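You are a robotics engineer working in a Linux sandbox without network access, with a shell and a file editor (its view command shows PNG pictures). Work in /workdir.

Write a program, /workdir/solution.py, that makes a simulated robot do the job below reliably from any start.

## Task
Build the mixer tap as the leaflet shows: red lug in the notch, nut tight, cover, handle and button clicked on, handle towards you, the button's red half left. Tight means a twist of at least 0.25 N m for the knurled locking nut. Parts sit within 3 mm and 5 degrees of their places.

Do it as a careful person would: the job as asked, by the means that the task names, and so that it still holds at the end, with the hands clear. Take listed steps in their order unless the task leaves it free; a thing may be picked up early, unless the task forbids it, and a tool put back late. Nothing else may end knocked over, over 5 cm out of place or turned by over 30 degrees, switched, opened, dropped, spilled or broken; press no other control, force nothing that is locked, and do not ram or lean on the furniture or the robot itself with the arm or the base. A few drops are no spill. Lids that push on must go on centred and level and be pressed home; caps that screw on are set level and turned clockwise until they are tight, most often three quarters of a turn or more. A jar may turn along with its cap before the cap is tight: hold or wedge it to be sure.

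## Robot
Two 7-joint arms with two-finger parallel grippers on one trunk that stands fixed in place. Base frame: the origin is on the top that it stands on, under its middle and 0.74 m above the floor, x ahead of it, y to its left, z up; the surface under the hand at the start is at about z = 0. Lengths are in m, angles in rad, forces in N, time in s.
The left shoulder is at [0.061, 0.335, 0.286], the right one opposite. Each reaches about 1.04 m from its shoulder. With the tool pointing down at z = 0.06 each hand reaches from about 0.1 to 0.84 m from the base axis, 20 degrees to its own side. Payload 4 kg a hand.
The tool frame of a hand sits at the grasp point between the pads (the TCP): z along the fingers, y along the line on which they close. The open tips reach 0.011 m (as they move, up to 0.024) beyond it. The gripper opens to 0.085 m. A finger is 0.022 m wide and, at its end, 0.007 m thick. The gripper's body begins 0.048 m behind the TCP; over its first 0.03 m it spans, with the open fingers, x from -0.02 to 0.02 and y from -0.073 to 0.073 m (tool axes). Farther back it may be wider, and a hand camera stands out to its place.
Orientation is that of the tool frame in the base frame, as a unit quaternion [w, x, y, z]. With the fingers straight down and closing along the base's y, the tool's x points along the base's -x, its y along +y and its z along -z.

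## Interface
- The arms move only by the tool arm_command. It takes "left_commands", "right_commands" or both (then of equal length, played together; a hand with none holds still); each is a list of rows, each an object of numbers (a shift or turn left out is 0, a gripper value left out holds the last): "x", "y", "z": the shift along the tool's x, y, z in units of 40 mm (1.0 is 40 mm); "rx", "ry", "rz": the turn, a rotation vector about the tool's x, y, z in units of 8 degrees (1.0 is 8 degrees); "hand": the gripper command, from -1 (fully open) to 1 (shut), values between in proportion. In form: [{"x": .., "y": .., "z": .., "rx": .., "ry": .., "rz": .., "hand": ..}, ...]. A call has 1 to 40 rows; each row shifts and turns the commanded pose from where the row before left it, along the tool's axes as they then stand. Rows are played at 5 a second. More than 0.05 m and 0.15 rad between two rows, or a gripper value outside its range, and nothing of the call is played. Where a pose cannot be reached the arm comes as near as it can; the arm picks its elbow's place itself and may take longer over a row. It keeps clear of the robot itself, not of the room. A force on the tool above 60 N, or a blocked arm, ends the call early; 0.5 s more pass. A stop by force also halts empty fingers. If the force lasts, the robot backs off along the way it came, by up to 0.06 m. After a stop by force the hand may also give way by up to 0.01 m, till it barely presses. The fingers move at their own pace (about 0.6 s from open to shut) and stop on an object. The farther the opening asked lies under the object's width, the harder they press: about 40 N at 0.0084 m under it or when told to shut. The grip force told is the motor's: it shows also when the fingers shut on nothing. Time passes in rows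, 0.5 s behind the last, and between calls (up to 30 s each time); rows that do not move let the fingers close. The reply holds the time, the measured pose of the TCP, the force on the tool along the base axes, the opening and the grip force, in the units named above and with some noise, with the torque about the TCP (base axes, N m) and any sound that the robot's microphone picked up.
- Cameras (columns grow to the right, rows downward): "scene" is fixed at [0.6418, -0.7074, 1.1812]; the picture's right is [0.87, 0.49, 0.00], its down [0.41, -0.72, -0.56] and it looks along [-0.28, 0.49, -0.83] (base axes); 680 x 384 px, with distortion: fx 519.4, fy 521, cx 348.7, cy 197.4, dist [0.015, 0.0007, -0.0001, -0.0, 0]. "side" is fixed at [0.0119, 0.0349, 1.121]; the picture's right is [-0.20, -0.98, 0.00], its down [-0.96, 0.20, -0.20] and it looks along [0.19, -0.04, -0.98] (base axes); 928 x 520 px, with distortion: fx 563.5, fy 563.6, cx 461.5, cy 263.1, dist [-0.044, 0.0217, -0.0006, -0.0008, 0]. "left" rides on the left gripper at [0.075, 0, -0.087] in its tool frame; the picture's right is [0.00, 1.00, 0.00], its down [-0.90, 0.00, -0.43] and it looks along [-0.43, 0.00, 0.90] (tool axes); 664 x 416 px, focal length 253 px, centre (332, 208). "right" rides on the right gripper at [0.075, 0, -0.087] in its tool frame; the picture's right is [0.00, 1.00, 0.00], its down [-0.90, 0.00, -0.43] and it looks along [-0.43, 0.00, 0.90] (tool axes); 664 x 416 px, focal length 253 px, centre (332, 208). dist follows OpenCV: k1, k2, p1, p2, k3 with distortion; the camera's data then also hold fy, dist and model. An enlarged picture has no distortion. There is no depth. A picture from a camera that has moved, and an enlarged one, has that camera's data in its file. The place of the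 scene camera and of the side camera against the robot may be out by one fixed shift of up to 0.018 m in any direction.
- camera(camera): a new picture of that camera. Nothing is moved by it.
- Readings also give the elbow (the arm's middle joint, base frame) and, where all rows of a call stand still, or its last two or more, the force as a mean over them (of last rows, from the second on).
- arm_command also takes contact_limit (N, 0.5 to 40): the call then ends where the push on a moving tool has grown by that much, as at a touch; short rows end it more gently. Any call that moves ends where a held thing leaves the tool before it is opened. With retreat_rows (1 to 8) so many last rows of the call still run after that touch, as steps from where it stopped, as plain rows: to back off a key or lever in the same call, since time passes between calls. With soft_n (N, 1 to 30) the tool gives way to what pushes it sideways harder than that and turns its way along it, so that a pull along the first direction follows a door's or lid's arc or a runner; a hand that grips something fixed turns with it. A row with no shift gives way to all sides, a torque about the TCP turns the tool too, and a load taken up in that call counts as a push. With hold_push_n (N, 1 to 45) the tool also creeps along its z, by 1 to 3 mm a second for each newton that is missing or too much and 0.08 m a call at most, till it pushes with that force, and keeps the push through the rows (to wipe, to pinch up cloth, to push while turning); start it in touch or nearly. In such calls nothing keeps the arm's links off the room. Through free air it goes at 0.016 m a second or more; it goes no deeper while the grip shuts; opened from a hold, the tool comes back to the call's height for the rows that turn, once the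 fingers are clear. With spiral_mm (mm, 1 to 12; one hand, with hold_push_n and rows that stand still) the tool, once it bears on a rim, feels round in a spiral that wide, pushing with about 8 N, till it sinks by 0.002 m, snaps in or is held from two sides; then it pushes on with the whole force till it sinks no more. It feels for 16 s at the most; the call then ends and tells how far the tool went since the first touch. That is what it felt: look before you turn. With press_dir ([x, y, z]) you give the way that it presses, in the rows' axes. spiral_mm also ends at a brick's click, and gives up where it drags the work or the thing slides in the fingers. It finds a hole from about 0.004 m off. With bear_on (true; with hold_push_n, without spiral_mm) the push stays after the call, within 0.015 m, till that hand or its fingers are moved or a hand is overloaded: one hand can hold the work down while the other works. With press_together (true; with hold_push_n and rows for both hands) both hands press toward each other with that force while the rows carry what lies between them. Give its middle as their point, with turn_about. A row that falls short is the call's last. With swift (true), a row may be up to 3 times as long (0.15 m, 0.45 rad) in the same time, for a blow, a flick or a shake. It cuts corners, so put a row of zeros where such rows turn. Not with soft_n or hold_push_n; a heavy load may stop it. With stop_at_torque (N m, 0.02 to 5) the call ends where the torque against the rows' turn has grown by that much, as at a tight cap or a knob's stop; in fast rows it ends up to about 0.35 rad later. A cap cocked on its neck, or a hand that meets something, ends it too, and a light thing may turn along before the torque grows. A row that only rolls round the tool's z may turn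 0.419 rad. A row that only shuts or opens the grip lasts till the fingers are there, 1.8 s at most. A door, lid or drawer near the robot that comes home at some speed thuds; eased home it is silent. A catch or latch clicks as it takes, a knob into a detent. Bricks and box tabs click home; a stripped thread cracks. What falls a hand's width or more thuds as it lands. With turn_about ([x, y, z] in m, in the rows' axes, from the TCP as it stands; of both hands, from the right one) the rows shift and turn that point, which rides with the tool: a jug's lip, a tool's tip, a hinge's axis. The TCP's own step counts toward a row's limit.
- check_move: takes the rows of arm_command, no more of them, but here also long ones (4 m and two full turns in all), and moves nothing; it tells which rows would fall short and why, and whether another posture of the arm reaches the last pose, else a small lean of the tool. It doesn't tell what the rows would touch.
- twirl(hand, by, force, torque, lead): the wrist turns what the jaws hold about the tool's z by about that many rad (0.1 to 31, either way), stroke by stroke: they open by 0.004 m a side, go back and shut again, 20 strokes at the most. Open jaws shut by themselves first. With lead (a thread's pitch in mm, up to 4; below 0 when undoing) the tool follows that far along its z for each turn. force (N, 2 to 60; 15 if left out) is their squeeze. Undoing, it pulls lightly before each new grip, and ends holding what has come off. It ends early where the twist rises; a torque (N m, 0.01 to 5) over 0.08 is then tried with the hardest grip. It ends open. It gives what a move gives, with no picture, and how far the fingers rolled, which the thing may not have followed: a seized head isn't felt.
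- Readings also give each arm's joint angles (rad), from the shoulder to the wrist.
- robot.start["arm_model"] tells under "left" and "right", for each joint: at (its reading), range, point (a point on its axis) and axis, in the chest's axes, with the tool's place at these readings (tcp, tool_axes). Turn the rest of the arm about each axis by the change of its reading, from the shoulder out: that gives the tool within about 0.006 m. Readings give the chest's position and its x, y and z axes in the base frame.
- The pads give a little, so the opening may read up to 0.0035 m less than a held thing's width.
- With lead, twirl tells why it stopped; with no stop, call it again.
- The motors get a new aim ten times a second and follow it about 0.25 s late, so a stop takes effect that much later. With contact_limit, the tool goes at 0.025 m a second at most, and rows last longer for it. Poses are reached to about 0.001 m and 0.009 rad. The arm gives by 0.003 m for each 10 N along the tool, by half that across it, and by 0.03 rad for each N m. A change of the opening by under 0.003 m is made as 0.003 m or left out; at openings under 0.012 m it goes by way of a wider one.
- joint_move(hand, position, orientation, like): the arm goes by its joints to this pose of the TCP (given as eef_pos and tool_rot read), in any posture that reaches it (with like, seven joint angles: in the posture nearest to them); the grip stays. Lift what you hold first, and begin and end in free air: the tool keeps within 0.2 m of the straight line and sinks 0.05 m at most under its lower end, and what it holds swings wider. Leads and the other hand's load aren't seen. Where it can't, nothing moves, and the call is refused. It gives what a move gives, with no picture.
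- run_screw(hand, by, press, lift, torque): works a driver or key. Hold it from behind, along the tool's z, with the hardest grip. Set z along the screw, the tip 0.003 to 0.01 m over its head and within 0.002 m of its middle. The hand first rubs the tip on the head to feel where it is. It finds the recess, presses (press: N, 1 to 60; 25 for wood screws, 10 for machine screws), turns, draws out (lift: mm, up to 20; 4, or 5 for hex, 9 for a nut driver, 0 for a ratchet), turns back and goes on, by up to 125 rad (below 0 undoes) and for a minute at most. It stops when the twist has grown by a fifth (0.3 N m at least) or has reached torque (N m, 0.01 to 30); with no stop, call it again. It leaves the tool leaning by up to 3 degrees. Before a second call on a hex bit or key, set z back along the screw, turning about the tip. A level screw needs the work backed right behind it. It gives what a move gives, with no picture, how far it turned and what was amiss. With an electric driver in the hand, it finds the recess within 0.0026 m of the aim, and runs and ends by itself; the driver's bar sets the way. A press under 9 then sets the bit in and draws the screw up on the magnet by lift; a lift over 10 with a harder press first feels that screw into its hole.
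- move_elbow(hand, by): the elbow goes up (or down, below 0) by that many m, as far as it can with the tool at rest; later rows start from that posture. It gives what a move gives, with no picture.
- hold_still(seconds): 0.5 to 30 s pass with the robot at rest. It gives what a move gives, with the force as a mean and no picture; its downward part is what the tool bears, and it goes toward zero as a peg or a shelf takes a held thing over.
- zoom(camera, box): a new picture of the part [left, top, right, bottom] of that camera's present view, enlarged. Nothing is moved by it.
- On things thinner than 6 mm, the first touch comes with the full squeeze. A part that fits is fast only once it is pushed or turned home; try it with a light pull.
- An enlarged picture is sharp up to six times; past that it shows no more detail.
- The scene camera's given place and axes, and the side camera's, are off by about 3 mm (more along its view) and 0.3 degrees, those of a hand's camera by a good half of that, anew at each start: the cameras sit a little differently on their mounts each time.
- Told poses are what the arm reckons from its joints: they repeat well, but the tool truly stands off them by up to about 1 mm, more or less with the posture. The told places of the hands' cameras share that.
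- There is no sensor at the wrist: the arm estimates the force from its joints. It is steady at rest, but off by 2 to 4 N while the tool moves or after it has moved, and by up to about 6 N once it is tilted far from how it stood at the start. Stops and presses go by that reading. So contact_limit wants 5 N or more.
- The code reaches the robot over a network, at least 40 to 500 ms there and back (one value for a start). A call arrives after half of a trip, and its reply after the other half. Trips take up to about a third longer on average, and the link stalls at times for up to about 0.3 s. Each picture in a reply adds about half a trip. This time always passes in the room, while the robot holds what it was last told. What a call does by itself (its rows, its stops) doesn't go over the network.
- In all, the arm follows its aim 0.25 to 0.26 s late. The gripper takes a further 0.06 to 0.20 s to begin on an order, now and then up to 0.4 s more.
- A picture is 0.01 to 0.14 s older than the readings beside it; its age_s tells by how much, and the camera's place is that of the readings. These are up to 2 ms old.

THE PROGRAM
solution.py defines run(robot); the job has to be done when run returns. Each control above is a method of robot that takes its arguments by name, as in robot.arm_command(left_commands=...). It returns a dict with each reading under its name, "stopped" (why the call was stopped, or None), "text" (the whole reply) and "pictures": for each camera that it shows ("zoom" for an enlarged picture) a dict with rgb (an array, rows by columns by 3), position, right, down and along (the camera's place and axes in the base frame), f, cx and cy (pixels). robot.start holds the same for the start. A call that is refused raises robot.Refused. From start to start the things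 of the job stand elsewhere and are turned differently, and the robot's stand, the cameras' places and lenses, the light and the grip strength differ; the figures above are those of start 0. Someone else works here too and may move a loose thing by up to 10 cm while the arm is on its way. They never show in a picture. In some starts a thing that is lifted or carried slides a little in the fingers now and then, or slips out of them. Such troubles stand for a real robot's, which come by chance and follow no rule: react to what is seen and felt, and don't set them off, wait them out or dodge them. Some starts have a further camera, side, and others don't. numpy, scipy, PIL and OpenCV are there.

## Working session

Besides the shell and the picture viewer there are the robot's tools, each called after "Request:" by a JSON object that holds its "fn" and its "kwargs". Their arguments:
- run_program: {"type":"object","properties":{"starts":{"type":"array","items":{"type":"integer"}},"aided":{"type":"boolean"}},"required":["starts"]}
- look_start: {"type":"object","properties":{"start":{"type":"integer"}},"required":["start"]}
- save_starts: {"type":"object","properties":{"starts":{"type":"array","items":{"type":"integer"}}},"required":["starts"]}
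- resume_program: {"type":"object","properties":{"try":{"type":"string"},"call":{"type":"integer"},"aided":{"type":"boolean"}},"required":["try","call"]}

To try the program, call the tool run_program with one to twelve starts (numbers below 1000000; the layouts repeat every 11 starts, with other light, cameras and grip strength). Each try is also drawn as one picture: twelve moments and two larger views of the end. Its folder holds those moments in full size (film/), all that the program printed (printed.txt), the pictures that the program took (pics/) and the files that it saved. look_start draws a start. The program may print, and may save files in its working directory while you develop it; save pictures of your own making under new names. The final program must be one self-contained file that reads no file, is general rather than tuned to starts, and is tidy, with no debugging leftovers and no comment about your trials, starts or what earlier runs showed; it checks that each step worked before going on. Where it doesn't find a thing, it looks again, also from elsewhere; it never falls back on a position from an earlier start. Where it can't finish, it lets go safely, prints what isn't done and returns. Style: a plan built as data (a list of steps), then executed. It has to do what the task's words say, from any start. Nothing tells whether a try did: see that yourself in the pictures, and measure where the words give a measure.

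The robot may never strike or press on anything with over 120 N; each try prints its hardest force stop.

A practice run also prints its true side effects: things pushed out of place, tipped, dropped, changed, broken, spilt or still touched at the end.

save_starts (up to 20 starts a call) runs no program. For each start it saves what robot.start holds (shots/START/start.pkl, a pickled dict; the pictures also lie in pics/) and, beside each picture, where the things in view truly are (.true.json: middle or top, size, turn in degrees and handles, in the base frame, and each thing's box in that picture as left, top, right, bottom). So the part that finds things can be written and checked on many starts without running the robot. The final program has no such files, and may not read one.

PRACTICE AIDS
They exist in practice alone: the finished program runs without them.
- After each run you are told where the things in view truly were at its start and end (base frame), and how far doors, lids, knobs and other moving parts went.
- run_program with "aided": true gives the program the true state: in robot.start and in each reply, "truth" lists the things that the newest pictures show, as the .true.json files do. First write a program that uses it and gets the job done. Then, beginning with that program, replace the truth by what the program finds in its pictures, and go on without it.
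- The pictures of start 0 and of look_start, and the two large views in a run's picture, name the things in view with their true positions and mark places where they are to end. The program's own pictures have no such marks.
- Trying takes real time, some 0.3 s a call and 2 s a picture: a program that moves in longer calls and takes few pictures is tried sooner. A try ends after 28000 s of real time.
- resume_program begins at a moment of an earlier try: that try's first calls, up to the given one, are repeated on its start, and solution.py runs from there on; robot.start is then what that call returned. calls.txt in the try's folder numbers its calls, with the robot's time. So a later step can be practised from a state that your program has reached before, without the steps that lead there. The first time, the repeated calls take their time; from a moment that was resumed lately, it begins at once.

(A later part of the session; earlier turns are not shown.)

```bash
cd /workdir && cat src/50_room.py src/60_mover.py
```

```text
# ---------------------------------------------------------------- the room, and routes through it

def pillar(place, radius, low, high, direction=0.0, reach=(0.0, 0.0)):
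    """An upright cylinder; reach draws it out along and across the direction, into a box with round corners."""
    return [place[0], place[1], (low + high) / 2, radius, (high - low) / 2, direction, *reach]


def pillars_of(spheres):
    spheres = np.reshape(spheres, (-1, 4))
    return np.column_stack([spheres, 0.8 * spheres[:, 3], np.zeros((len(spheres), 3))])


TABLE_MARGIN = 1.25     # balls of the hand keep this many radii above the table
MAST = np.array([pillar((0, 0), 0.05, 0, 0.08), pillar((-0.1, 0), 0.07, 0.76, 0.9),
                 pillar((-0.016, 0), 0.012, 0.075, 0.11, reach=(0.076, 0.016))]
                + [pillar((-0.266 * (z - 0.1), 0), 0.027, z - 0.02, z + 0.02) for z in np.arange(0.12, 0.74, 0.04)])


def beside(places, obstacle):
    """How far the places are from a pillar, seen from above."""
    x, y, _, radius, _, direction, length, width = obstacle
    local = (places[..., :2] - (x, y)) @ spin(2, direction)[:2, :2]
    return np.hypot(np.maximum(np.abs(local[..., 0]) - length, 0), np.maximum(np.abs(local[..., 1]) - width, 0)) - radius


def gaps(spheres, pillars):
    """The clearance of each ball from the nearest pillar."""
    nearest = np.full(spheres.shape[:-1], np.inf)
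    for obstacle in pillars:
        aside, above = beside(spheres, obstacle), np.abs(spheres[..., 2] - obstacle[2]) - obstacle[4]
        outside = np.hypot(np.maximum(aside, 0), np.maximum(above, 0))
        nearest = np.minimum(nearest, outside + np.minimum(np.maximum(aside, above), 0))
    return nearest - spheres[..., 3]


def crowding(spheres, clearances, margin=0.008):
    """A cost for balls that come near something; it is about 1 for each that touches."""
    return (np.maximum(1 - clearances / (margin + 0.5 * spheres[..., 3]), 0) ** 2).sum(-1)


def hindrance(spheres, pillars, margin=0.008):
    clearances = gaps(spheres, pillars)
    return np.where(clearances.min(-1) > -2 * MM, crowding(spheres, clearances, margin), np.inf)


class Room:
    """How high unknown things may stand: wherever a camera saw bare table, its line of sight was free."""
    CELL, CORNER, SHAPE = 5 * MM, np.array([-0.4, -0.85]), (260, 360)
    LEVELS = np.array([0.0, 0.02, 0.04, 0.07, 0.11, 0.16, 0.22])

    def __init__(self):
        self.cells = self.CORNER + self.CELL * np.moveaxis(np.indices(self.SHAPE), 0, -1)
        self.free = np.zeros(self.LEVELS.shape + self.SHAPE, bool)
        self.known = np.zeros(self.SHAPE, bool)
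        self.distances = np.zeros(self.free.shape, np.float32)

    def add(self, view):
        bare = cv2.morphologyEx((view.bare > 0.5).astype(np.uint8), cv2.MORPH_OPEN, np.ones((3, 3)))
        for index, level in enumerate(self.LEVELS):
            self.free[index:] |= view.sample(bare, view.project(balls(self.cells, level))) > 0

    def leave_out(self, pillars):
        """Works out the distances to unknown things, which are all but these."""
        for obstacle in pillars:
            self.known |= beside(self.cells, obstacle) < 12 * MM
        for index, free in enumerate(self.free):
            self.distances[index] = self.CELL * cv2.distanceTransform(np.uint8(self.known | free), cv2.DIST_L2, 3)

    def cell(self, places):
        return np.clip(np.round((places[..., :2] - self.CORNER) / self.CELL).astype(int), 0, np.array(self.SHAPE) - 1)

    def gaps(self, spheres):
        cell = self.cell(spheres)
        level = np.maximum(np.searchsorted(self.LEVELS, spheres[..., 2] - 0.7 * spheres[..., 3]) - 1, 0)
        return self.distances[level, cell[..., 0], cell[..., 1]] - spheres[..., 3]

    def doubt(self, spheres):
        """A cost for balls in or near space that was never seen to be free; high up, only walls can be there."""
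        near = np.clip(1 - self.gaps(spheres) / (0.008 + 0.5 * spheres[..., 3]), 0, 2) ** 2
        return (near * np.where(spheres[..., 2] > 0.28, 0.03, 0.25)).sum(-1)


@dataclass
class Route:
    """Tool poses that one arm can pass through in straight lines, and its joint angles there."""
    arm: Arm
    poses: np.ndarray
    joints: np.ndarray
    cost: float
    choice: object


def routes(arm, poses, hand, pillars, room, bias=0.0, cargo=NO_BALLS, start=None):
    """Rates choices of pose sequences (choices by poses by 4 by 4); returns the feasible ones, best first."""
    start = arm.joints if start is None else start
    joints, slack = (np.stack(values) for values in zip(*(arm.solve(poses, swivel) for swivel in SWIVELS)))
    feasible = (slack.min(-1) > 0.04) & (np.abs(np.diff(joints, axis=2)).max((2, 3), initial=0) < 2)
    cost = np.where(feasible, 4 * np.maximum(0.35 - slack.min(-1), 0) + 0.8 * SWIVELS[:, None] ** 2 + bias, np.inf)
    cost += 0.06 * np.abs(joints[:, :, 0] - start).max(-1)
    cost[feasible] += hindrance(arm.link_balls(joints[feasible]), pillars).max(-1, initial=0)
    joints, cost = joints[cost.argmin(0), np.arange(len(poses))], cost.min(0)
    feasible = np.isfinite(cost)
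    spheres = carried_balls(poses[feasible], np.vstack([hand, cargo]))
    cost[feasible] += (hindrance(spheres, pillars) + room.doubt(spheres)).max(-1, initial=0)
    cost[feasible] += np.where((spheres[..., 2] < spheres[..., 3] - 5 * MM).any((1, 2)), np.inf, 0)
    if len(cargo):
        swings = arm.chain(np.linspace(start, joints[feasible, 0], 16, axis=1))[2]
        cost[feasible] += hindrance(carried_balls(swings, cargo), pillars, margin=0.03).max(-1, initial=0)
    return [Route(arm, poses[choice], joints[choice], cost[choice], choice)
            for choice in np.argsort(cost) if np.isfinite(cost[choice])]


# ---------------------------------------------------------------- moving about

CARRY_HEIGHT, PARK_HEIGHT = 0.29, 0.37
YAWS = np.arange(0, 360, 15) * DEG


class Mover:
    """Takes either arm to a place, with the other one out of its way."""

    def __init__(self, robot):
        self.robot, readings = robot, dict(robot.start)
        self.arms = [Arm(robot, name, readings) for name in ("left", "right")]
        self.worker, self.room = self.arms[0], Room()
        self.frame_parts = np.vstack([MAST] + [
            [pillar(arm.shoulder, 0.05, 0, 0.2), pillar(arm.shoulder, 0.065, 0.2, 0.34),
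             pillar(arm.shoulder - [0.025, 0, 0], 0.04, 0, 0.12)] for arm in self.arms])
        for arm in self.arms:
            self.room.add(View.of(robot.start["pictures"][arm.name], arm.mount, arm.gain))
        self.room.leave_out(self.frame_parts)

    def other(self, arm):
        return self.arms[arm is self.arms[0]]

    def rise(self, arm, height=CARRY_HEIGHT):
        for _ in range(2):
            if arm.aim[2, 3] < height - 0.005:
                arm.line(arm.overhead(arm.aim, height), step=0.025)

    def make_way(self, arm, joints):
        """Parks the other arm if it is near this one at any of these joint angles."""
        spheres = arm.all_balls(joints)
        idle, busy = self.other(arm), pillars_of(spheres[spheres[..., 3] > 5 * MM])
        if gaps(idle.all_balls(idle.joints), busy).min() > 0.05:
            return
        self.rise(idle)
        radius, azimuth, turn = grid((0.17, 0.23, 0.3), np.arange(-120, 121, 20) * DEG, YAWS[::3])
        places = idle.shoulder * [1, 1, 0] + np.column_stack([radius * np.cos(azimuth), radius * np.sin(azimuth),
                                                              np.full(len(radius), PARK_HEIGHT)])
        poses, hand = hands_down(places, azimuth + turn)[:, None], hand_balls(idle.opening)
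        nearness = hindrance(carried_balls(poses[:, 0], hand), busy, margin=0.1)
        places = routes(idle, poses, hand, np.vstack([self.frame_parts, busy]), self.room, nearness)[:60]
        for route in sorted(places, key=lambda each: each.cost + 3 * hindrance(idle.link_balls(each.joints[0]), busy, 0.12)):
            if idle.swing(route.poses[0], route.joints[0]):
                return

    def go(self, route):
        """Swings the arm to the route's first pose; tells whether it is there and can go on from there."""
        arm = route.arm
        self.rise(arm)
        self.make_way(arm, np.vstack([np.linspace(arm.joints, route.joints[0], 6)[1:], route.joints[1:]]))
        if "no clear posture" in arm.check(route.poses[-1:]) or not arm.swing(route.poses[0], route.joints[0]):
            return False
        return apart(arm.pose, route.poses[0])[0] < 0.005 and "fall short" not in arm.check(route.poses)

    def take(self, choices):
        """Follows the first of the routes that the robot accepts up to its first pose."""
        for route in sorted(choices, key=lambda choice: choice.cost)[:30]:
            if self.go(route):
                self.worker = route.arm
                return route
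        raise Setback("no way there is clear")
```

```bash
cd /workdir && cat src/70_scout.py src/35_fallen.py
```

```text
# ---------------------------------------------------------------- knowing where things are

STATIONS = (((0.25, -0.14), 180), ((0.25, -0.14), 0), ((0.27, 0.26), 180), ((0.27, 0.26), 0))
MORE_STATIONS = (((0.2, 0.45), 0), ((0.12, 0.17), 0), ((0.12, -0.17), 0), ((0.25, -0.45), 0), ((0.25, 0.05), 90),
                 ((0.25, 0.05), -90), ((0.42, 0.45), 180), ((0.42, -0.35), 180), ((0.38, 0.05), 180),
                 ((0.0, 0.17), 90), ((0.0, -0.17), -90), ((0.1, 0.55), -90), ((0.1, -0.55), 90))
STATION_HEIGHT = 0.36


@dataclass(frozen=True, eq=False)
class Seat:
    """Where a part goes: the heights of its underside (mm) as it meets the tap and when home, and its turn."""
    kind: Kind
    meets: float
    home: float
    turn: float = 0
    press: float = 45       # the opening of the fingers when their tips press it down

    def on(self, tap):
        return raised(tap @ turned(self.turn * DEG), self.home * MM)


@dataclass(eq=False)
class Part:
    seat: Seat
    kind: Kind
    pose: np.ndarray = None         # None while it is held or lost
    last_place: np.ndarray = None
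    mounted: bool = False
    clicked: bool = False
    covered: bool = False           # by the parts above it
    askew: bool = False             # it lies in none of the ways that KINDS describes
    misfits: int = 0

    @property
    def name(self):
        return self.kind.name

    def lose(self, place):
        self.pose, self.last_place, self.mounted, self.askew = None, place, False, False

    def pillars(self):
        if self.pose is None:
            return np.zeros((0, 8))
        ends = carried(self.pose, [(0, 0, 0), (0, 0, self.kind.height * MM)])
        radius = self.kind.radius * MM + np.linalg.norm(np.diff(ends[:, :2], axis=0)) / 2
        return np.vstack([pillar(ends.mean(0), radius, *np.sort(ends[:, 2])),
                          pillars_of(carried_balls(self.pose, self.kind.limb_balls))])


class Scout(Mover):
    """Finds the tap and the parts."""

    def __init__(self, robot, seats):
        super().__init__(robot)
        self.parts, self.tap = {seat: Part(seat, seat.kind) for seat in seats}, None
        self.woodwork, self.brackets = [], []

    def loose(self):
        return [part for part in self.parts.values() if not part.mounted]

    def things(self, but=None, stack=True):
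        """The tap's body and the parts; without the stack, only the limbs of what is mounted."""
        body = [pillar(self.tap[:3, 3], BODY.radius * MM, 0, BODY.height * MM)] if stack and self.tap is not None else []
        return np.vstack(body + [part.pillars()[int(part.mounted and not stack):]
                                 for part in self.parts.values() if part is not but])

    def pillars(self, but=None, stack=True):
        return np.vstack([self.frame_parts, *self.woodwork, *self.brackets, self.things(but, stack)])

    def stack_height(self):
        return max([BODY.height] + [part.seat.home + part.kind.height for part in self.parts.values() if part.mounted]) * MM

    def look_down(self, place, yaw):
        """A view from above at a station, by whichever arm gets there best."""
        dx, dy, turn = grid((0, -0.04, 0.04), (0, -0.04, 0.04), np.array([0, -15, 15, -40, 40]) * DEG)
        poses = hands_down(np.column_stack([place[0] + dx, place[1] + dy, np.full(len(dx), STATION_HEIGHT)]),
                           yaw * DEG + turn)[:, None]
        arm = self.take(route for arm in self.arms for route in routes(
            arm, poses, hand_balls(FULL_OPENING), self.frame_parts, self.room, 10 * np.hypot(dx, dy) + 2 * np.abs(turn))).arm
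        if arm.opening < FULL_OPENING - 5 * MM:
            arm.set_opening(FULL_OPENING)
        wide = arm.picture()
        self.room.add(wide)
        return View.from_above([wide] + arm.tiles())

    def scour(self, stations):
        """Yields the view from each station that can be reached, once the loose parts that show have been noted."""
        found = [Sighting(part.kind, part.pose, 0.55, part.pose[:3, 3] + UP) for part in self.loose() if part.pose is not None]
        for station in stations:
            try:
                view = self.look_down(*station)
            except Setback:
                continue
            names = [part.name for part in self.loose()] + [BODY.name] * (self.tap is None)
            found += [each for each in sightings(view, names) if not self.through_tap(each)]
            self.note(agreed(found, names), view)
            yield view

    def through_tap(self, sighting):
        return (self.tap is not None and sighting.kind is not BODY
                and sighting.miss(carried(self.tap, bar((0, 0, 0.06), (0, 0, 0.12)))) < 15 * MM)

    def note(self, seen, view):
        unseen = self.loose()
        for sighting in seen:
            if sighting.kind is BODY:
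                self.tap = self.facing_robot(sighting.pose, view)
                continue
            part = min((part for part in unseen if part.name == sighting.kind.name),
                       key=lambda part: 0.04 if part.pose is None else apart(part.pose, sighting.pose)[0])
            part.askew &= sighting.pose is part.pose
            part.kind, part.pose = sighting.kind, sighting.pose
            unseen.remove(part)

    @staticmethod
    def facing_robot(pose, view):
        """The tap's frame, its x square to the block's long side and towards the robot: the side of the notch."""
        guesses = [pose @ turned(angle * DEG) for angle in range(0, 180, 2)]
        block, _ = refine([view], BLOCK, scan(view, BLOCK, guesses, 5 * MM), (2 * MM, 2 * MM, MM, 1e-4, 1e-4, 0.05))
        towards = np.arctan2(-pose[1, 3], -pose[0, 3])
        angle = towards + wrapped(heading(block) - towards, np.pi)
        return frame(pose[:3, 3] * [1, 1, 0], spin(2, angle))

    def survey(self):
        missing = [BODY.name]
        for count, _ in enumerate(self.scour(STATIONS + MORE_STATIONS), 1):
            missing = [part.name for part in self.loose() if part.pose is None] + [BODY.name] * (self.tap is None)
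            self.note_fixtures()
            if count >= len(STATIONS) and not missing:
                return
        raise Missing("not found: " + ", ".join(missing))

    def note_fixtures(self):
        """The rest under the thin rings, the tap's block, and the brackets that hold it."""
        self.woodwork = [pillar(part.pose[:3, 3], 3 * MM, 0, height, heading(part.pose), (0.042, width))
                         for part in self.loose() if part.kind.rise == REST_HEIGHT
                         for height, width in ((0.012, 0.013), (0.006, 0.018))]
        if self.tap is not None:
            self.woodwork.append(pillar(self.tap[:3, 3], 3 * MM, 0, 0.03, heading(self.tap), (0.052, 0.072)))
            self.brackets = [pillar(place, 3 * MM, 0, 0.005, heading(self.tap), (0.009, 0.009))
                             for place in carried(self.tap, [(0, -0.085, 0), (0, 0.085, 0)])]
        self.room.leave_out(self.pillars())

    def measure_body(self):
        for arm in self.arms:
            self.calibrate(arm)
        self.tap[:3, 3] = np.mean([arm.tap[:3, 3] for arm in self.arms], axis=0)

    def calibrate(self, arm):
        """Looks at the body's rim from several sides, to learn how the camera sits and where the arm finds the tap."""
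        tour = ((0, CARRY_HEIGHT), (0, 0.15), (55, 0.2), (110, 0.15), (110, 0.25))
        poses = np.array([[hands_down(self.tap[:3, 3] + UP * height, yaw + turn * DEG) for turn, height in tour]
                          for yaw in YAWS])
        route = self.take(routes(arm, poses, hand_balls(FULL_OPENING), self.pillars(), self.room))
        arm.mount, body, cameras, rims, blocks = np.zeros(6), self.tap, [], [], []
        for pose in route.poses:
            arm.move(pose)
            view = arm.zoom(carried(body, BODY.top)[0], 0.036)
            body, quality = sighted(view, BODY, body, 10 * MM)
            if quality > 0.35:
                cameras.append(view.pose)
                rims.append(np.linalg.solve(view.pose, body @ np.append(BODY.top, 1))[:3])
        if len(rims) < 4:
            raise Setback("the rim of the tap body isn't clear to see")
        rims, cameras = np.array(rims), np.array(cameras)

        def misfit(guess):
            errors = (carried(cameras @ twist(guess[:6]), rims[:, None])[:, 0] - guess[6:]) / (0.002 * rims[:, 2:])
            return np.hstack([errors.ravel(), guess[:3] / (2 * MM), guess[3:6] / 0.003, (guess[8] - BODY.top[2]) / MM])

        fit = least_squares(misfit, np.append(np.zeros(6), self.tap[:3, 3] + BODY.top), x_scale=MM, loss="soft_l1")
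        arm.mount, arm.tap = fit.x[:6], frame(fit.x[6:] - BODY.top, self.tap[:3, :3])

    def look_closely(self, arm, part):
        """Renews the part's pose from a close picture; tells whether it lies as it was thought to."""
        before, lay = part.pose, part.kind
        view = arm.zoom(carried(before, lay.top)[0], 0.1 if lay.limb else (lay.radius + 22) * MM)
        flat = before @ np.linalg.inv(lay.stance)
        best = max((lying(view, kind, flat @ kind.stance, 14 * MM) for kind in KINDS if kind.name == lay.name),
                   key=lambda each: each.score)
        if best.score < 0.3:
            part.lose(before[:3, 3])
            return False
        part.kind, part.pose = best.kind, best.pose
        if not lay.marks and abs(wrapped(heading(best.pose) - heading(before))) > np.pi / 2:
            part.pose = part.pose @ turned(np.pi)
        distance, angle = apart(before, part.pose)
        return best.kind is lay and distance < 16 * MM and angle < 14 * DEG

    @staticmethod
    def still_there(arm, part):
        view = arm.zoom(carried(part.pose, part.kind.top)[0], (part.kind.radius + 22) * MM)
        return refine([view], part.kind.outline, part.pose, (MM, MM, MM, 0.01, 0.01, 0.01))[1] > 0.25

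    def stand_over(self, tips, opening, bias=0.0, yaws=YAWS, aside=np.zeros(3)):
        """Sets a hand upright on the tap's axis, or aside from it, with its finger tips at this height."""
        choices = []
        for arm in self.arms:
            tools = hands_down(arm.tap[:3, 3] + aside + UP * (tips + tip_reach(opening)), yaws)
            choices += routes(arm, np.stack([at_least(tools, CARRY_HEIGHT), tools], axis=1), hand_balls(opening),
                              self.pillars(stack=False), self.room, bias + 0.5 * (arm is not self.worker))
        route = self.take(choices)
        route.arm.set_opening(opening)
        route.arm.move(raised(route.poses[1], 0.02))
        route.arm.settle(route.poses[1])
        return route.arm

    def inspect(self, part, from_elsewhere=False):
        """Finds a part on the tap; returns by how much it stands above its seat (mm) and is turned from it (degrees)."""
        seat, arm = part.seat, self.worker
        stack = [each.seat.home + each.kind.height for each in self.parts.values() if each.mounted and part.covered]
        above = max(seat.home + seat.kind.height, BODY.height, *stack) * MM + 0.05
        travel = (seat.meets - seat.home) * MM
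        self.rise(arm, above)
        if arm.opening < 50 * MM:
            arm.set_opening(FULL_OPENING)
        for view_number in range(3):
            if view_number or from_elsewhere:
                arm = self.stand_over(above, FULL_OPENING, 3 * (np.abs(wrapped(YAWS - heading(arm.aim))) < 1))
            expected = seat.on(arm.tap)
            view = arm.zoom(carried(raised(expected, 0.6 * travel), seat.kind.top)[0], 0.09 if seat.kind.limb else 0.05)
            pose, quality = (swivelled(view, seat.kind, expected) if part.covered
                             else seated(view, seat.kind, expected, travel + 8 * MM))
            if quality > seat.kind.sure:
                part.kind, part.pose, part.mounted = seat.kind, pose, True
                twisted = wrapped(heading(pose) - heading(expected)) if seat.kind.marks else 0
                return (pose[2, 3] - expected[2, 3]) / MM, twisted / DEG
        part.lose(self.tap[:3, 3])
        raise Setback(f"the {part.name} isn't to be seen on the tap")


# ---------------------------------------------------------------- parts that fell

@dataclass(frozen=True)
class Waist(Grip):
    """A grip from any side, with the pads on the part at the height of tips."""
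    leans: tuple = tuple(range(0, 181, 5))
    depths: tuple = (4, 8)              # by which the tips reach past that spot

    def poses(self):
        """Tool poses in the part's frame, and how far each has the part from the pads' best spot, in mm."""
        turns, leans, aside, depth = grid(np.array(self.turns) * DEG, np.unique(np.outer(self.leans, (-1, 1))) * DEG,
                                          (-7, 0, 7), self.depths)
        shifts = np.column_stack([aside, np.full(len(aside), self.offset), depth - tip_reach(self.width * MM) / MM])
        tools = hands_down(np.array([self.ahead, 0, self.tips]) * MM, turns, leans)
        tools[:, :3, 3] += (tools[:, :3, :3] @ shifts[..., None])[..., 0] * MM
        return tools, np.hypot(aside, 8 - depth)


@dataclass(frozen=True)
class Solid:
    """How a part looks, and where it can be held, whichever way up it lies."""
    colour: object
    outline: Outline
    waists: tuple
    reversible: bool = False

    @cached_property
    def skin(self):
        """Points on the faces of the round body."""
        corners = np.array(self.outline.profile) * MM
        faces = zip(corners, np.roll(corners, -1, axis=0))
        return np.vstack([circle(*point, 24) for start, end in faces if start[0] or end[0]
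                          for point in np.linspace(start, end, int(np.linalg.norm(end - start) / (3.5 * MM)) + 2)[1:-1]])

    @cached_property
    def corners(self):
        return np.vstack([circle(*corner, 36) for corner in self.outline.profile] + list(self.outline.lines)) * MM

    def coloured(self, view, pose):
        """The share of the faces in sight that show the part's colour, or mirror the table or a lamp."""
        shown = self.skin[~self.outline.hides(self.skin, carried(np.linalg.inv(pose), view.eye)[0])]
        return painted(view, ((lambda c: np.minimum(self.colour(c) + table(c) + glare(c), 1), shown / MM),), pose)

    def landings(self, tools, hand):
        """For tool poses in the part's frame: the part's least tilted poses on the table that leave room for the hand."""
        slopes = np.arange(0, 181, 3)[:, None] * DEG
        ups = np.cos(slopes) * UP + np.sin(slopes) * unit(-tools[:, None, :3, 2] * [1, 1, 0] + [1e-9, 0, 0])
        spheres = carried_balls(tools, hand)
        hand_low = (ups @ np.swapaxes(spheres[..., :3], 1, 2) - TABLE_MARGIN * hand[:, 3]).min(-1)
        part_low = (ups @ self.corners[::3].T).min(-1)
        first = np.arange(len(tools)), np.argmax(hand_low > part_low - 5 * MM, axis=1)
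        rotations = Rotation.from_rotvec(unit(np.cross(ups[first], UP)) * slopes[first[1]]).as_matrix()
        return np.array([frame(-UP * low, rotation) for low, rotation in zip(np.minimum(hand_low, part_low)[first], rotations)])


def flat_ring(radius, height):
    return Outline.of_body((22.3, 0), (radius, 0), (radius, height), (22.3, height), (21.05, height - 1.2), (21.05, 1.2))


SOLIDS = {
    GASKET.name: Solid(black, flat_ring(28, 4),
                       (Waist(6.5, 2, leans=(0, 15, 30, 45), depths=(2, 5), offset=24.5, play=10, felt=True),), True),
    PLINTH.name: Solid(steel, Outline.of_body((22.3, 0), (29, 0), (29, 10.1), (26, 13), (21.1, 13), (21.1, 1.2)),
                       (Waist(58, 5),)),
    SLIDE.name: Solid(white, flat_ring(26, 4.5), (Waist(52, 2.5, depths=(2, 5), felt=True),), True),
    SPOUT.name: Solid(steel, Outline.of_body((22.3, 0), (26.2, 0), (26.2, 50), (21.2, 50), (21.2, 1.2),
                                             rods=SPOUT.outline.rods), (Waist(52, 25), Waist(52, 42))),
    CARTRIDGE.name: Solid(lambda c: blue(c) + white(c) + red(c),
                          Outline.of_body((0, 0), (16.5, 0), (16.5, 40), (12, 40), (12, 55), (5.3, 55.8), (5.3, 72), (0, 72)),
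                          (Waist(33, 24, leans=tuple(range(0, 136, 5))), Waist(24, 49, leans=tuple(range(0, 61, 5))))),
    NUT.name: Solid(yellow, Outline.of_body((21.7, 0), (24.8, 0), (24.8, 14), (23.8, 15), (13, 15), (13, 12), (21, 12)),
                    (Waist(49.6, 7),)),
    DOME.name: Solid(steel, Outline.of_body((26.9, 0), (28.8, 0), (28.8, 18), (26.5, 20.5), (13.4, 24.5), (13.4, 15.5),
                                            (25.5, 15.5), (25.5, 1.4)), (Waist(57.6, 8),)),
    HANDLE.name: Solid(steel, Outline.of_body((0, 0), (19.8, 0), (19.8, 20.5), (4, 22), (4, 27.5), (0, 27.5),
                                              lines=LEVER + mirrored((26, 7, 14.3), (87, 7, 27.6)) + rectangle(4.7, 4.7, 0)),
                       (Waist(40, 10),)),
    BUTTON.name: Solid(lambda c: black(c) + red(c) + blue(c),
                       Outline.of_body((5.6, 0), (10, 0), (10, 9.5), (8.3, 11.5), (0, 11.5), (0, 8), (4.5, 8), (4.5, 1)),
                       (Waist(20, 4, felt=True),)),
}
SPOT_REACH = 28 * MM
LOOSE_FIT = (3 * MM, 3 * MM, 3 * MM, 0.15, 0.15, 0.15)
SMALL_SHIFTS = np.stack(np.meshgrid(*[np.linspace(-0.25, 0.25, 21)] * 3), axis=-1).reshape(21, -1, 3)
EVERY_WAY_UP = [frame(rotation=spin(2, turn) @ spin(1, slope)) for slope in np.arange(0, 181, 15) * DEG
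                for turn in np.linspace(0, 2 * np.pi, max(1, round(24 * np.sin(slope))), endpoint=False)]


def vote(views, outline, guess, pivot, shifts, tube):
    """The guess, moved by the shift for which the views show most of its edges, and its score."""
    score = 0
    for view in views:
        _, pixels, normals, count = view.trace(outline, guess, tube)
        moves = view.project(pivot + shifts) - view.project(pivot)
        span = int(np.abs(moves).max()) + 2
        score = score + view.sample(view.agreement(pixels, normals, span), moves + span) - 0.15 * count
    return score.max(), frame(shifts.reshape(-1, 3)[score.argmax()]) @ guess


def rough_poses(views, solid, spot, levels, tube):
    """Poses of the round body near the spot, the likeliest first, with its lowest point near one of the levels."""
    hub = Outline.of_body(*solid.outline.profile)
    step = np.linalg.norm(spot - views[0].eye) / views[0].f
    across = np.arange(-SPOT_REACH, SPOT_REACH, step)
    shifts = np.stack(np.meshgrid(across, across, np.arange(-5 * MM, 6 * MM, max(2 * step, 2 * MM))), axis=-1)
    votes = []
    for way_up, level in product(EVERY_WAY_UP, levels):
        centred = way_up @ frame(-solid.skin.mean(0))
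        pivot = np.append(spot[:2], level + 2 * MM - carried(centred, solid.skin)[:, 2].min())
        if centred[2, 2] > -0.01 or not solid.reversible:
            votes.append(vote(views, hub, frame(pivot) @ centred, pivot, shifts.reshape(len(across), -1, 3), tube))
    distinct = []
    for _, pose in sorted(votes, key=itemgetter(0), reverse=True):
        if all(pose[:3, 2] @ other[:3, 2] < 0.92 or apart(pose, other)[0] > 10 * step for other in distinct):
            distinct.append(pose)
            yield refine(views, hub, pose, LOOSE_FIT, tube)[0]


def tumbled(views, kind, spot, levels, tube, pillars):
    """Fits a part that lies any way up near the spot, above the table and outside the pillars."""
    solid, size = SOLIDS[kind.name], np.hypot(kind.radius, kind.height / 2) * MM
    coarse, finer = ([view.shrunk(min(1, pixels / size * np.linalg.norm(spot - view.eye) / view.f)) for view in views]
                     for pixels in (26, 52))
    limb, middle = replace(solid.outline, circles=solid.outline.circles[:1]), solid.skin.mean(0)

    def rated(guess):
        """The merit of the best fit near the guess, its pose, and the share of its edges that are seen."""
        guess = vote(finer, solid.outline, guess, carried(guess, middle)[0], SMALL_SHIFTS * size, tube)[1]
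        fit, quality = refine(views, solid.outline, refine(finer, solid.outline, guess, LOOSE_FIT, tube)[0], LOOSE_FIT, tube)
        traces = [view.trace(solid.outline, fit, tube) for view in views]
        met, count = quality * sum(len(trace[0]) for trace in traces), max(sum(trace[3] for trace in traces), 120)
        inside = gaps(balls(carried(fit, solid.skin), 0), pillars) < -2 * MM
        sunk = max(-carried(fit, solid.corners)[:, 2].min(), 0)
        colour = np.mean([solid.coloured(view, fit) for view in views])
        met *= ramp(inside.mean(), 0.35, 0.2) * ramp(sunk, 0.6 * size, 0.12 * size) * ramp(colour, 0.3, 0.5)
        return met - 0.2 * count, raised(fit, sunk), met / count

    fits, nudges = [], [frame(middle) @ turned(angle * DEG, axis) @ frame(-middle) for axis in range(3) for angle in (-5, 5)]
    for pose in islice(rough_poses(coarse, solid, spot, levels, tube), 32 if kind.limb else 12):
        if kind.limb:
            pose = max((vote(coarse, limb, pose @ turned(angle), pose[:3, 3], np.zeros((1, 1, 3)), tube)
                        for angle in np.arange(0, 360, 3) * DEG), key=itemgetter(0))[1]
        fits.append(rated(refine(coarse, solid.outline, pose, LOOSE_FIT, tube)[0]))
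    for count in (6, 3, 1):
        fits = [max([fit] + [rated(fit[1] @ nudge) for nudge in nudges], key=itemgetter(0))
                for fit in sorted(fits, key=itemgetter(0))[-count:]]
    return fits[0][1:]
```

```bash
cd /workdir && cat src/80_hands.py src/85_job.py
```

```text
# ---------------------------------------------------------------- taking parts and putting them down

SQUEEZE = 12 * MM
LOOK_BACK, HOVER = 70 * MM, 12 * MM
CLEAR_OF_PARTS = 0.085
LOWEST_TCP = 0.09       # below this the palm would meet the top of the tap body


@dataclass
class Load:
    """A part in a hand; held is its pose in the tool frame."""
    arm: Arm
    part: Part
    grip: Grip
    held: np.ndarray
    unfit: bool = False     # it can't be mounted as it is held
    offers: int = 0

    @property
    def pose(self):
        return self.arm.pose @ self.held

    @property
    def tips(self):
        """The height of the fingers' lowest corner in the part's frame, in mm."""
        corners = [(x * MM, 0, tip_reach(self.grip.width * MM)) for x in (-11, 11)]
        return carried(np.linalg.inv(self.held), corners)[:, 2].min() / MM

    def tool(self, poses):
        return poses @ np.linalg.inv(self.held)


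class Handler(Seeker):
    """Picks parts up, carries them and lets go of them."""

    def __init__(self, robot, seats):
        super().__init__(robot, seats)
        self.load, self.failures = None, []

    def ways_on(self, arm, part, held, turns, start=None):
        """Routes that bring a held part onto the tap at one of the turns: from high above it to its lowest."""
        seat = part.seat
        tools = np.array([arm.tap @ turned(turn) for turn in turns]) @ np.linalg.inv(held)
        lowest = at_least(raised(tools, seat.home * MM), LOWEST_TCP)
        hover = raised(tools, seat.meets * MM + HOVER)
        poses = np.stack([at_least(raised(hover, 0.04), CARRY_HEIGHT), hover, lowest], axis=1)
        return routes(arm, poses, hand_balls(part.kind.grip.opening), self.pillars(but=part, stack=False), self.room,
                      cargo=carried_balls(held, part.kind.limb_balls), start=start)

    def ways_to(self, tools, hand, pillars, bias):
        """Routes of either arm to the tool poses, from a place to look from, and up again; grips that failed cost more."""
        look = tools @ frame((0, 0, -LOOK_BACK))
        for failure in self.failures:
            near = np.linalg.norm(tools[:, :3, 3] - failure[:3, 3], axis=1) < 0.02
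            bias = bias + 3 * near * (np.abs(tools[:, :3, 1] @ failure[:3, 1]) > 0.9)
        for arm in self.arms:
            poses = np.stack([arm.overhead(look, CARRY_HEIGHT), look, tools, arm.overhead(tools, CARRY_HEIGHT)], axis=1)
            yield from routes(arm, poses, hand, pillars, self.room, bias)[:24]

    def grasps(self, part):
        """Routes to the part, rated by how well the arm can then also bring it to its seat."""
        grip = part.kind.grip
        grips, leans = grip.poses()
        turns = [part.seat.turn * DEG] if part.kind.marks else YAWS[::4]
        for route in self.ways_to(part.pose @ grips, hand_balls(grip.opening), self.pillars(but=part), 3 * np.abs(leans)):
            for onward in self.ways_on(route.arm, part, np.linalg.inv(grips[route.choice]), turns, route.joints[-1])[:1]:
                yield replace(route, cost=route.cost + onward.cost, choice=grip)

    def rescues(self, part):
        """Routes to a part that lies askew, rated by how near to upright the hand can then set it down."""
        solid, pillars = SOLIDS[part.name], np.vstack([self.pillars(but=part), part.pillars()[1:]])
        for waist in solid.waists:
            (grips, off_centre), hand = waist.poses(), hand_balls(waist.opening)
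            spheres = carried_balls(part.pose @ grips, np.vstack([hand, hand_balls(waist.width * MM)]))
            clear = (spheres[..., 2] - TABLE_MARGIN * spheres[..., 3]).min(-1) > (-1.2 if waist.felt else 2) * MM
            clear &= (part.pose @ grips)[:, 2, 2] < -0.2
            if clear.any():
                tools, landings = part.pose @ grips[clear], solid.landings(grips[clear], hand)
                leans = np.arccos(-tools[:, 2, 2]) ** 2 + np.arccos(-(landings @ grips[clear])[:, 2, 2]) ** 2
                bias = 12 * np.arccos(landings[:, 2, 2]) + leans + 0.1 * off_centre[clear]
                yield from (replace(route, choice=waist) for route in self.ways_to(tools, hand, pillars, bias))

    def approach(self, part):
        """Goes to above the part; where no usual grip gets at it, it counts as askew."""
        if part.pose is None:
            self.find_again(part)
        if not part.askew:
            with suppress(Setback):
                return self.take(self.grasps(part))
        with suppress(Setback):
            part.askew = True
            return self.take(self.rescues(part))
        part.lose(part.pose[:3, 3])
        raise Setback(f"no hand gets at the {part.name}")

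    def fetch(self, part):
        """Takes the part so that it can be mounted; one that lies askew is first set upright."""
        for _ in range(6):
            route = self.approach(part)
            load = Load(route.arm, part, route.choice, np.linalg.solve(route.poses[2], part.pose), unfit=part.askew)
            load.arm.set_opening(load.grip.opening)
            load.arm.move(route.poses[1])
            if part.askew:
                load.arm.settle(route.poses[2] @ frame((0, 0, -0.045)))
                self.grasp(load)
                self.set_down()
            elif self.look_closely(load.arm, part):
                back = min(0.045, (part.kind.height - load.grip.tips + 4) * MM)
                load.arm.settle(load.tool(part.pose) @ frame((0, 0, -back)))
                if self.still_there(load.arm, part):
                    return self.grasp(load)
            elif part.pose is None:
                self.failures.append(route.poses[2])
        raise Setback(f"the {part.name} isn't where it was seen")

    def grasp(self, load):
        arm, part, grip = load.arm, load.part, load.grip
        goal = load.tool(part.pose)
        self.failures.append(goal)
        arm.line(raised(goal, -4 * MM * grip.felt), step=(2 if grip.felt else 4) * MM, contact_limit=6)
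        short = (arm.pose[2, 3] - goal[2, 3]) / MM
        if short > 2.5 + part.askew:
            arm.line(arm.aim @ frame((0, 0, -0.04)))
            part.lose(part.pose[:3, 3])
            raise Setback(f"the fingers met something on their way to the {part.name}")
        if short < -2:
            arm.line(raised(goal, -0.5 * MM))
        arm.set_opening(grip.width * MM - SQUEEZE)
        load.held = np.linalg.solve(arm.pose, part.pose)
        self.load, part.pose = load, None
        arm.loaded, arm.cargo = True, carried_balls(load.held, part.kind.limb_balls)
        self.feel_hold()
        arm.line(raised(arm.aim, 0.035), step=8 * MM)
        self.feel_hold()
        self.failures.pop()

    def low_way(self, goal, lift, extra_turn):
        """Tool poses that take the load straight to above the goal, just clear of loose parts and of the tap."""
        start, shares = self.load.pose, np.linspace(0, 1, 16)
        turn = Rotation.from_matrix(goal[:3, :3] @ start[:3, :3].T).as_rotvec()
        places = np.linspace(start[:3, 3], goal[:3, 3], len(shares))
        from_tap = np.linalg.norm(places[:, :2] - self.tap[:2, 3], axis=1)
        over_tap = max(self.stack_height(), self.load.part.seat.meets * MM) + HOVER + 5 * MM
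        places[:, 2] = lift + np.interp(from_tap, (0.07, 0.2), (over_tap, CLEAR_OF_PARTS))
        rotations = spin(2, extra_turn * shares) @ Rotation.from_rotvec(np.outer(shares, turn)).as_matrix() @ start[:3, :3]
        return self.load.tool(np.array([frame(*each) for each in zip(places, rotations)]))

    def carry(self, choices):
        """Takes the load to above the second pose of one of the routes; low where that is clear, so it can't fall far."""
        load, arm, kind = self.load, self.load.arm, self.load.part.seat.kind
        ways = list(product(choices[:8], (0, 0.04, 0.09), (0, -2 * np.pi, 2 * np.pi)))
        if ways:
            paths = np.array([self.low_way(route.poses[1] @ load.held, lift, turn) for route, lift, turn in ways])
            rims = np.vstack([circle(kind.radius - 6, height, 10) for height in (6, kind.height - 6)]) * MM
            moving = np.vstack([hand_balls(arm.opening), arm.cargo, carried_balls(load.held, balls(rims, 6 * MM))])
            bias = np.array([route.cost - choices[0].cost + 8 * lift + 0.05 * abs(turn) for route, lift, turn in ways])
            for path in routes(arm, paths, moving, self.pillars(), self.room, bias)[:5]:
                route = ways[path.choice][0]
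                if path.cost < 4 and np.abs(path.joints[0] - arm.joints).max() < 2:
                    self.make_way(arm, np.vstack([path.joints[::3], route.joints[1:]]))
                    if "fall short" not in arm.check([*path.poses, *route.poses[1:]]):
                        arm.follow(path.poses)
                        return route
        return self.take(choices)

    def feel_hold(self):
        """Checks by the opening that the part is between the fingers, and as it was taken."""
        load, width = self.load, self.load.grip.width * MM
        if load.arm.opening < max(width - SQUEEZE, 0) + 1.5 * MM:
            raise Dropped(f"the {load.part.name} isn't in the fingers")
        if not load.unfit and not -4.5 * MM < load.arm.opening - width < 3 * MM:
            load.unfit = True
            raise Setback(f"the {load.part.name} has turned in the fingers")

    def look_at_load(self):
        """Renews the part's pose in the hand; returns by how much it had shifted."""
        self.feel_hold()
        load, kind = self.load, self.load.part.seat.kind
        view = load.arm.zoom(carried(load.pose, kind.top)[0], (kind.radius + (24 if kind.limb else 12)) * MM)
        pose, quality = gripped(view, kind, load.pose, load.arm.pose)
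        shift = apart(pose, load.pose)[0]
        if quality < 0.35:
            raise Setback(f"the {kind.name} isn't clear to see in the fingers")
        load.held = np.linalg.solve(load.arm.pose, pose)
        return shift

    def let_go(self, mounted):
        load, self.load = self.load, None
        load.arm.loaded, load.arm.cargo = False, NO_BALLS
        load.part.pose, load.part.mounted = load.part.seat.on(load.arm.tap) if mounted else load.pose, mounted
        load.arm.set_opening(load.grip.opening)

    def set_down(self, reserved=NO_BALLS):
        """Sets the load on bare table, away from the reserved balls: upright, or as near to that as the hand can."""
        load, kind = self.load, self.load.part.seat.kind
        arm, pillars, hand = load.arm, np.vstack([self.pillars(), pillars_of(reserved)]), hand_balls(load.grip.opening)
        landing = SOLIDS[kind.name].landings(np.linalg.inv(load.held)[None], hand)[0]
        dx, dy, turn = grid(*[np.arange(-0.3, 0.31, 0.03)] * 2, YAWS[::3])
        spots = np.column_stack([load.pose[0, 3] + dx, load.pose[1, 3] + dy, np.zeros(len(dx))])
        space = np.minimum(self.room.gaps(balls(spots, 0)), np.min([beside(spots, each) for each in pillars], axis=0))
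        chosen = np.flatnonzero(space > kind.radius * MM + 0.035)
        tools = load.tool(np.reshape([frame(spots[index], spin(2, turn[index])) for index in chosen], (-1, 4, 4)) @ landing)
        bias = (4 * np.hypot(dx, dy)[chosen] + 25 * np.maximum(0.1 - space[chosen], 0)
                + 0.3 * np.abs(tools[:, :3, 1] - arm.aim[:3, 1]).sum(-1))
        route = self.carry(routes(arm, np.stack([arm.overhead(tools, CARRY_HEIGHT), tools], axis=1),
                                  hand, pillars, self.room, bias, arm.cargo))
        arm.move(raised(route.poses[1], 0.025), step=0.025)
        arm.line(raised(route.poses[1], -3 * MM), step=2 * MM, contact_limit=6)
        self.let_go(mounted=False)
        load.part.kind, load.part.pose = kind, route.poses[1] @ load.held
        if load.unfit:
            load.part.lose(load.part.pose[:3, 3])
        arm.line(arm.aim @ frame((0, 0, -0.05)), step=0.01)

    def recover(self, setback, part):
        """After a setback: notes where a dropped part left the hand, and starts afresh with one that doesn't go on."""
        load = self.load
        if load and isinstance(setback, Dropped):
            over_tap = np.linalg.norm((load.pose - self.tap)[:2, 3]) < 0.015
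            self.let_go(mounted=over_tap)
            if not over_tap:
                load.part.lose(load.pose[:3, 3])
        elif load and (load.unfit or load.offers > 1):
            self.set_down()
        elif isinstance(setback, Misplaced) and not (part.clicked or part.covered):
            part.misfits += 1
            if part.misfits % 2 == 0:
                part.mounted, part.askew = False, True


# ---------------------------------------------------------------- building the tap

TIGHT, THREAD_PITCH, THREAD_START = 0.45, 1.5, 114
CLICK_FORCE = 38


class Job(Handler):
    """The steps of the plan; each may be called again after a setback."""

    def offer(self, part):
        """Brings the part to just above where it meets the tap; returns its place there at height zero."""
        if self.load is None:
            self.fetch(part)
        load, seat = self.load, part.seat
        load.offers += 1
        turns = [seat.turn * DEG] if seat.kind.marks else YAWS
        route = self.carry(self.ways_on(load.arm, part, load.held, turns))
        self.feel_hold()
        place = load.arm.tap @ turned(turns[route.choice])
        load.arm.move(raised(route.poses[1], 5 * MM), step=0.025)
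        for _ in range(3):
            shift = self.look_at_load()
            load.arm.settle(load.tool(raised(place, (seat.meets + 5) * MM)))
            if shift < 2 * MM:
                break
        return place

    def lower(self, place, height, force, step=2 * MM):
        """Lowers the load to the height (mm) or till it meets this force; returns the height that it came to."""
        load = self.load
        load.arm.line(load.tool(raised(place, height * MM)), step=step, contact_limit=force)
        return (load.pose[2, 3] - place[2, 3]) / MM

    def enter(self, place, height, slack):
        """Lowers the load to within slack of the height (mm); where it bears on a rim, feels for the way in."""
        load = self.load
        if self.lower(place, height - 2, 7) > height + slack:
            load.arm.feel_round(7)
            reached = load.pose[2, 3] - place[2, 3]
            if reached / MM > height + slack:
                raise Setback(f"the {load.part.name} doesn't go on")
            load.held = np.linalg.solve(load.arm.pose, raised(place, reached))

    def confirm(self, part, height=2.5, turn=3.5):
        """Checks that the part is within this height (mm) and turn (degrees) of its seat, by a second look if need be."""
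        for from_elsewhere in False, True:
            excess, twisted = self.inspect(part, from_elsewhere)
            if excess < height and abs(twisted) < turn:
                return
        raise Misplaced(f"the {part.name} sits {excess:.0f} mm high and {twisted:.0f} degrees round")

    def press(self, part, force):
        """Presses the part down with the finger tips, from where it was last seen."""
        seat = part.seat
        face = seat.kind.height * MM
        arm = self.stand_over(part.pose[2, 3] + face + seat.kind.radius * MM * tilt(part.pose) + 5 * MM, seat.press * MM)
        deepest = seat.home * MM + face + tip_reach(seat.press * MM) - 19 * MM
        arm.line(raised(arm.aim, max(deepest, LOWEST_TCP) - arm.aim[2, 3]), step=MM, contact_limit=force)

    def turn_home(self, part):
        """Looks at a mounted part and turns it to its heading; returns by how much it stands above its seat."""
        excess, twisted = self.inspect(part)
        if abs(twisted) > 2:
            grip = part.seat.kind.steering or part.seat.kind.grip
            arm = self.stand_over(part.pose[2, 3] + (grip.tips + 1) * MM, grip.opening,
                                  yaws=heading(part.pose) + np.array(grip.turns) * DEG,
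                                  aside=spin(2, heading(part.pose))[:, 0] * grip.ahead * MM)
            arm.set_opening(grip.width * MM - 2 * MM)
            arm.line(arm.tap @ turned(-twisted * DEG) @ np.linalg.solve(arm.tap, arm.aim), step=8 * MM)
            arm.set_opening(grip.opening)
            self.confirm(part, height=np.inf)
        return excess

    def unhook(self, part):
        """Pushes the high side of a ring off the body's rim, with the backs of the fingers."""
        arm = self.stand_over((BODY.height + 1) * MM, 0, yaws=np.arctan2(*part.pose[1::-1, 2]) + np.array([90, -90]) * DEG)
        arm.set_opening(26 * MM)

    def tamp(self, part):
        """Presses down a ring that hangs on the tube. Below the fingers' reach, the next ring takes it along."""
        allowed = max(3, LOWEST_TCP / MM - 14 - part.seat.home - part.kind.height)
        excess = self.turn_home(part)
        if part.pose[2, 3] + BODY.radius * MM * np.tan(tilt(part.pose)) > (BODY.height - 1.5) * MM:
            self.unhook(part)
            excess = self.turn_home(part)
        if excess > allowed:
            self.press(part, 15)
            self.confirm(part, allowed)

    def drop_on(self, part):
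        """For the ring that is held by its wall, where a finger stops on the rim. Let go, it slides down."""
        if not part.mounted:
            place, arm = self.offer(part), self.load.arm
            self.lower(place, part.seat.meets - 3, 6, MM)
            arm.line(raised(arm.pose, 0.8 * MM))
            self.let_go(mounted=True)
        self.tamp(part)

    def slide_on(self, part):
        if not part.mounted:
            place, load, seat = self.offer(part), self.load, part.seat
            deepest = max(seat.home + (1.5 - load.tips if load.tips < -1 else -2),
                          (LOWEST_TCP - load.tool(place)[2, 3]) / MM)
            self.enter(place, np.clip(deepest + 2, seat.meets - 7, seat.meets - 3.5), 2)
            if deepest < seat.meets - 12:
                self.lower(place, deepest, 12, 4 * MM)
            self.let_go(mounted=True)
        self.tamp(part)

    def clear_below(self, spout):
        """Puts aside the parts that would be out of reach under the mounted spout."""
        limb = carried_balls(spout.seat.on(self.tap), spout.kind.limb_balls)
        if self.load:
            self.set_down(limb)
        for part in self.loose():
            if part is not spout and part.pose is None:
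                self.find_again(part)
            if part is not spout and np.linalg.norm(limb[:, :2] - part.pose[:2, 3], axis=1).min() < 0.065:
                self.fetch(part)
                self.set_down(limb)

    def key_in(self, part):
        """For the cartridge: where its lug lands on the rim, it is tried a little to either side."""
        if not part.mounted:
            place, seat = self.offer(part), part.seat
            self.enter(place, seat.meets - 10, 3)
            for turn in (0, 4, -4, 8, -8):
                self.load.arm.move(self.load.tool(raised(place @ turned(turn * DEG), (seat.home + 12) * MM)), step=4 * MM)
                if self.lower(place @ turned(turn * DEG), seat.home - 3, 8) < seat.home + 3.5:
                    break
            else:
                raise Setback("the lug doesn't find the notch")
            self.let_go(mounted=True)
        self.confirm(part, turn=20)

    def screw_on(self, part):
        if not part.mounted:
            self.enter(self.offer(part), THREAD_START - 2, 5)
            self.let_go(mounted=True)
        excess, _ = self.inspect(part)
        arm = self.stand_over((part.seat.home + excess + NUT.grip.tips) * MM, NUT.grip.opening)
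        stopped = arm.twirl(45, THREAD_PITCH, TIGHT)
        self.confirm(part, height=1.8)
        if "torque asked" not in (stopped or ""):
            raise Setback(f"the nut isn't tight: {stopped or 'it keeps turning'}")

    def click_on(self, part):
        seat, clicks = part.seat, sum(arm.clicks for arm in self.arms)
        if not part.mounted:
            self.enter(self.offer(part), seat.home, 4.5)
            self.let_go(mounted=True)
        self.turn_home(part)
        self.press(part, CLICK_FORCE)
        part.clicked |= sum(arm.clicks for arm in self.arms) > clicks
        self.confirm(part)
        if not part.clicked:
            raise Setback(f"the {part.name} didn't click")

    def straighten(self, spout):
        """The spout swivels, and the nut may have taken it along."""
        spout.covered = True
        self.turn_home(spout)

    def withdraw(self):
        if self.load:
            self.set_down()
        for arm in self.arms:
            self.rise(arm)
```

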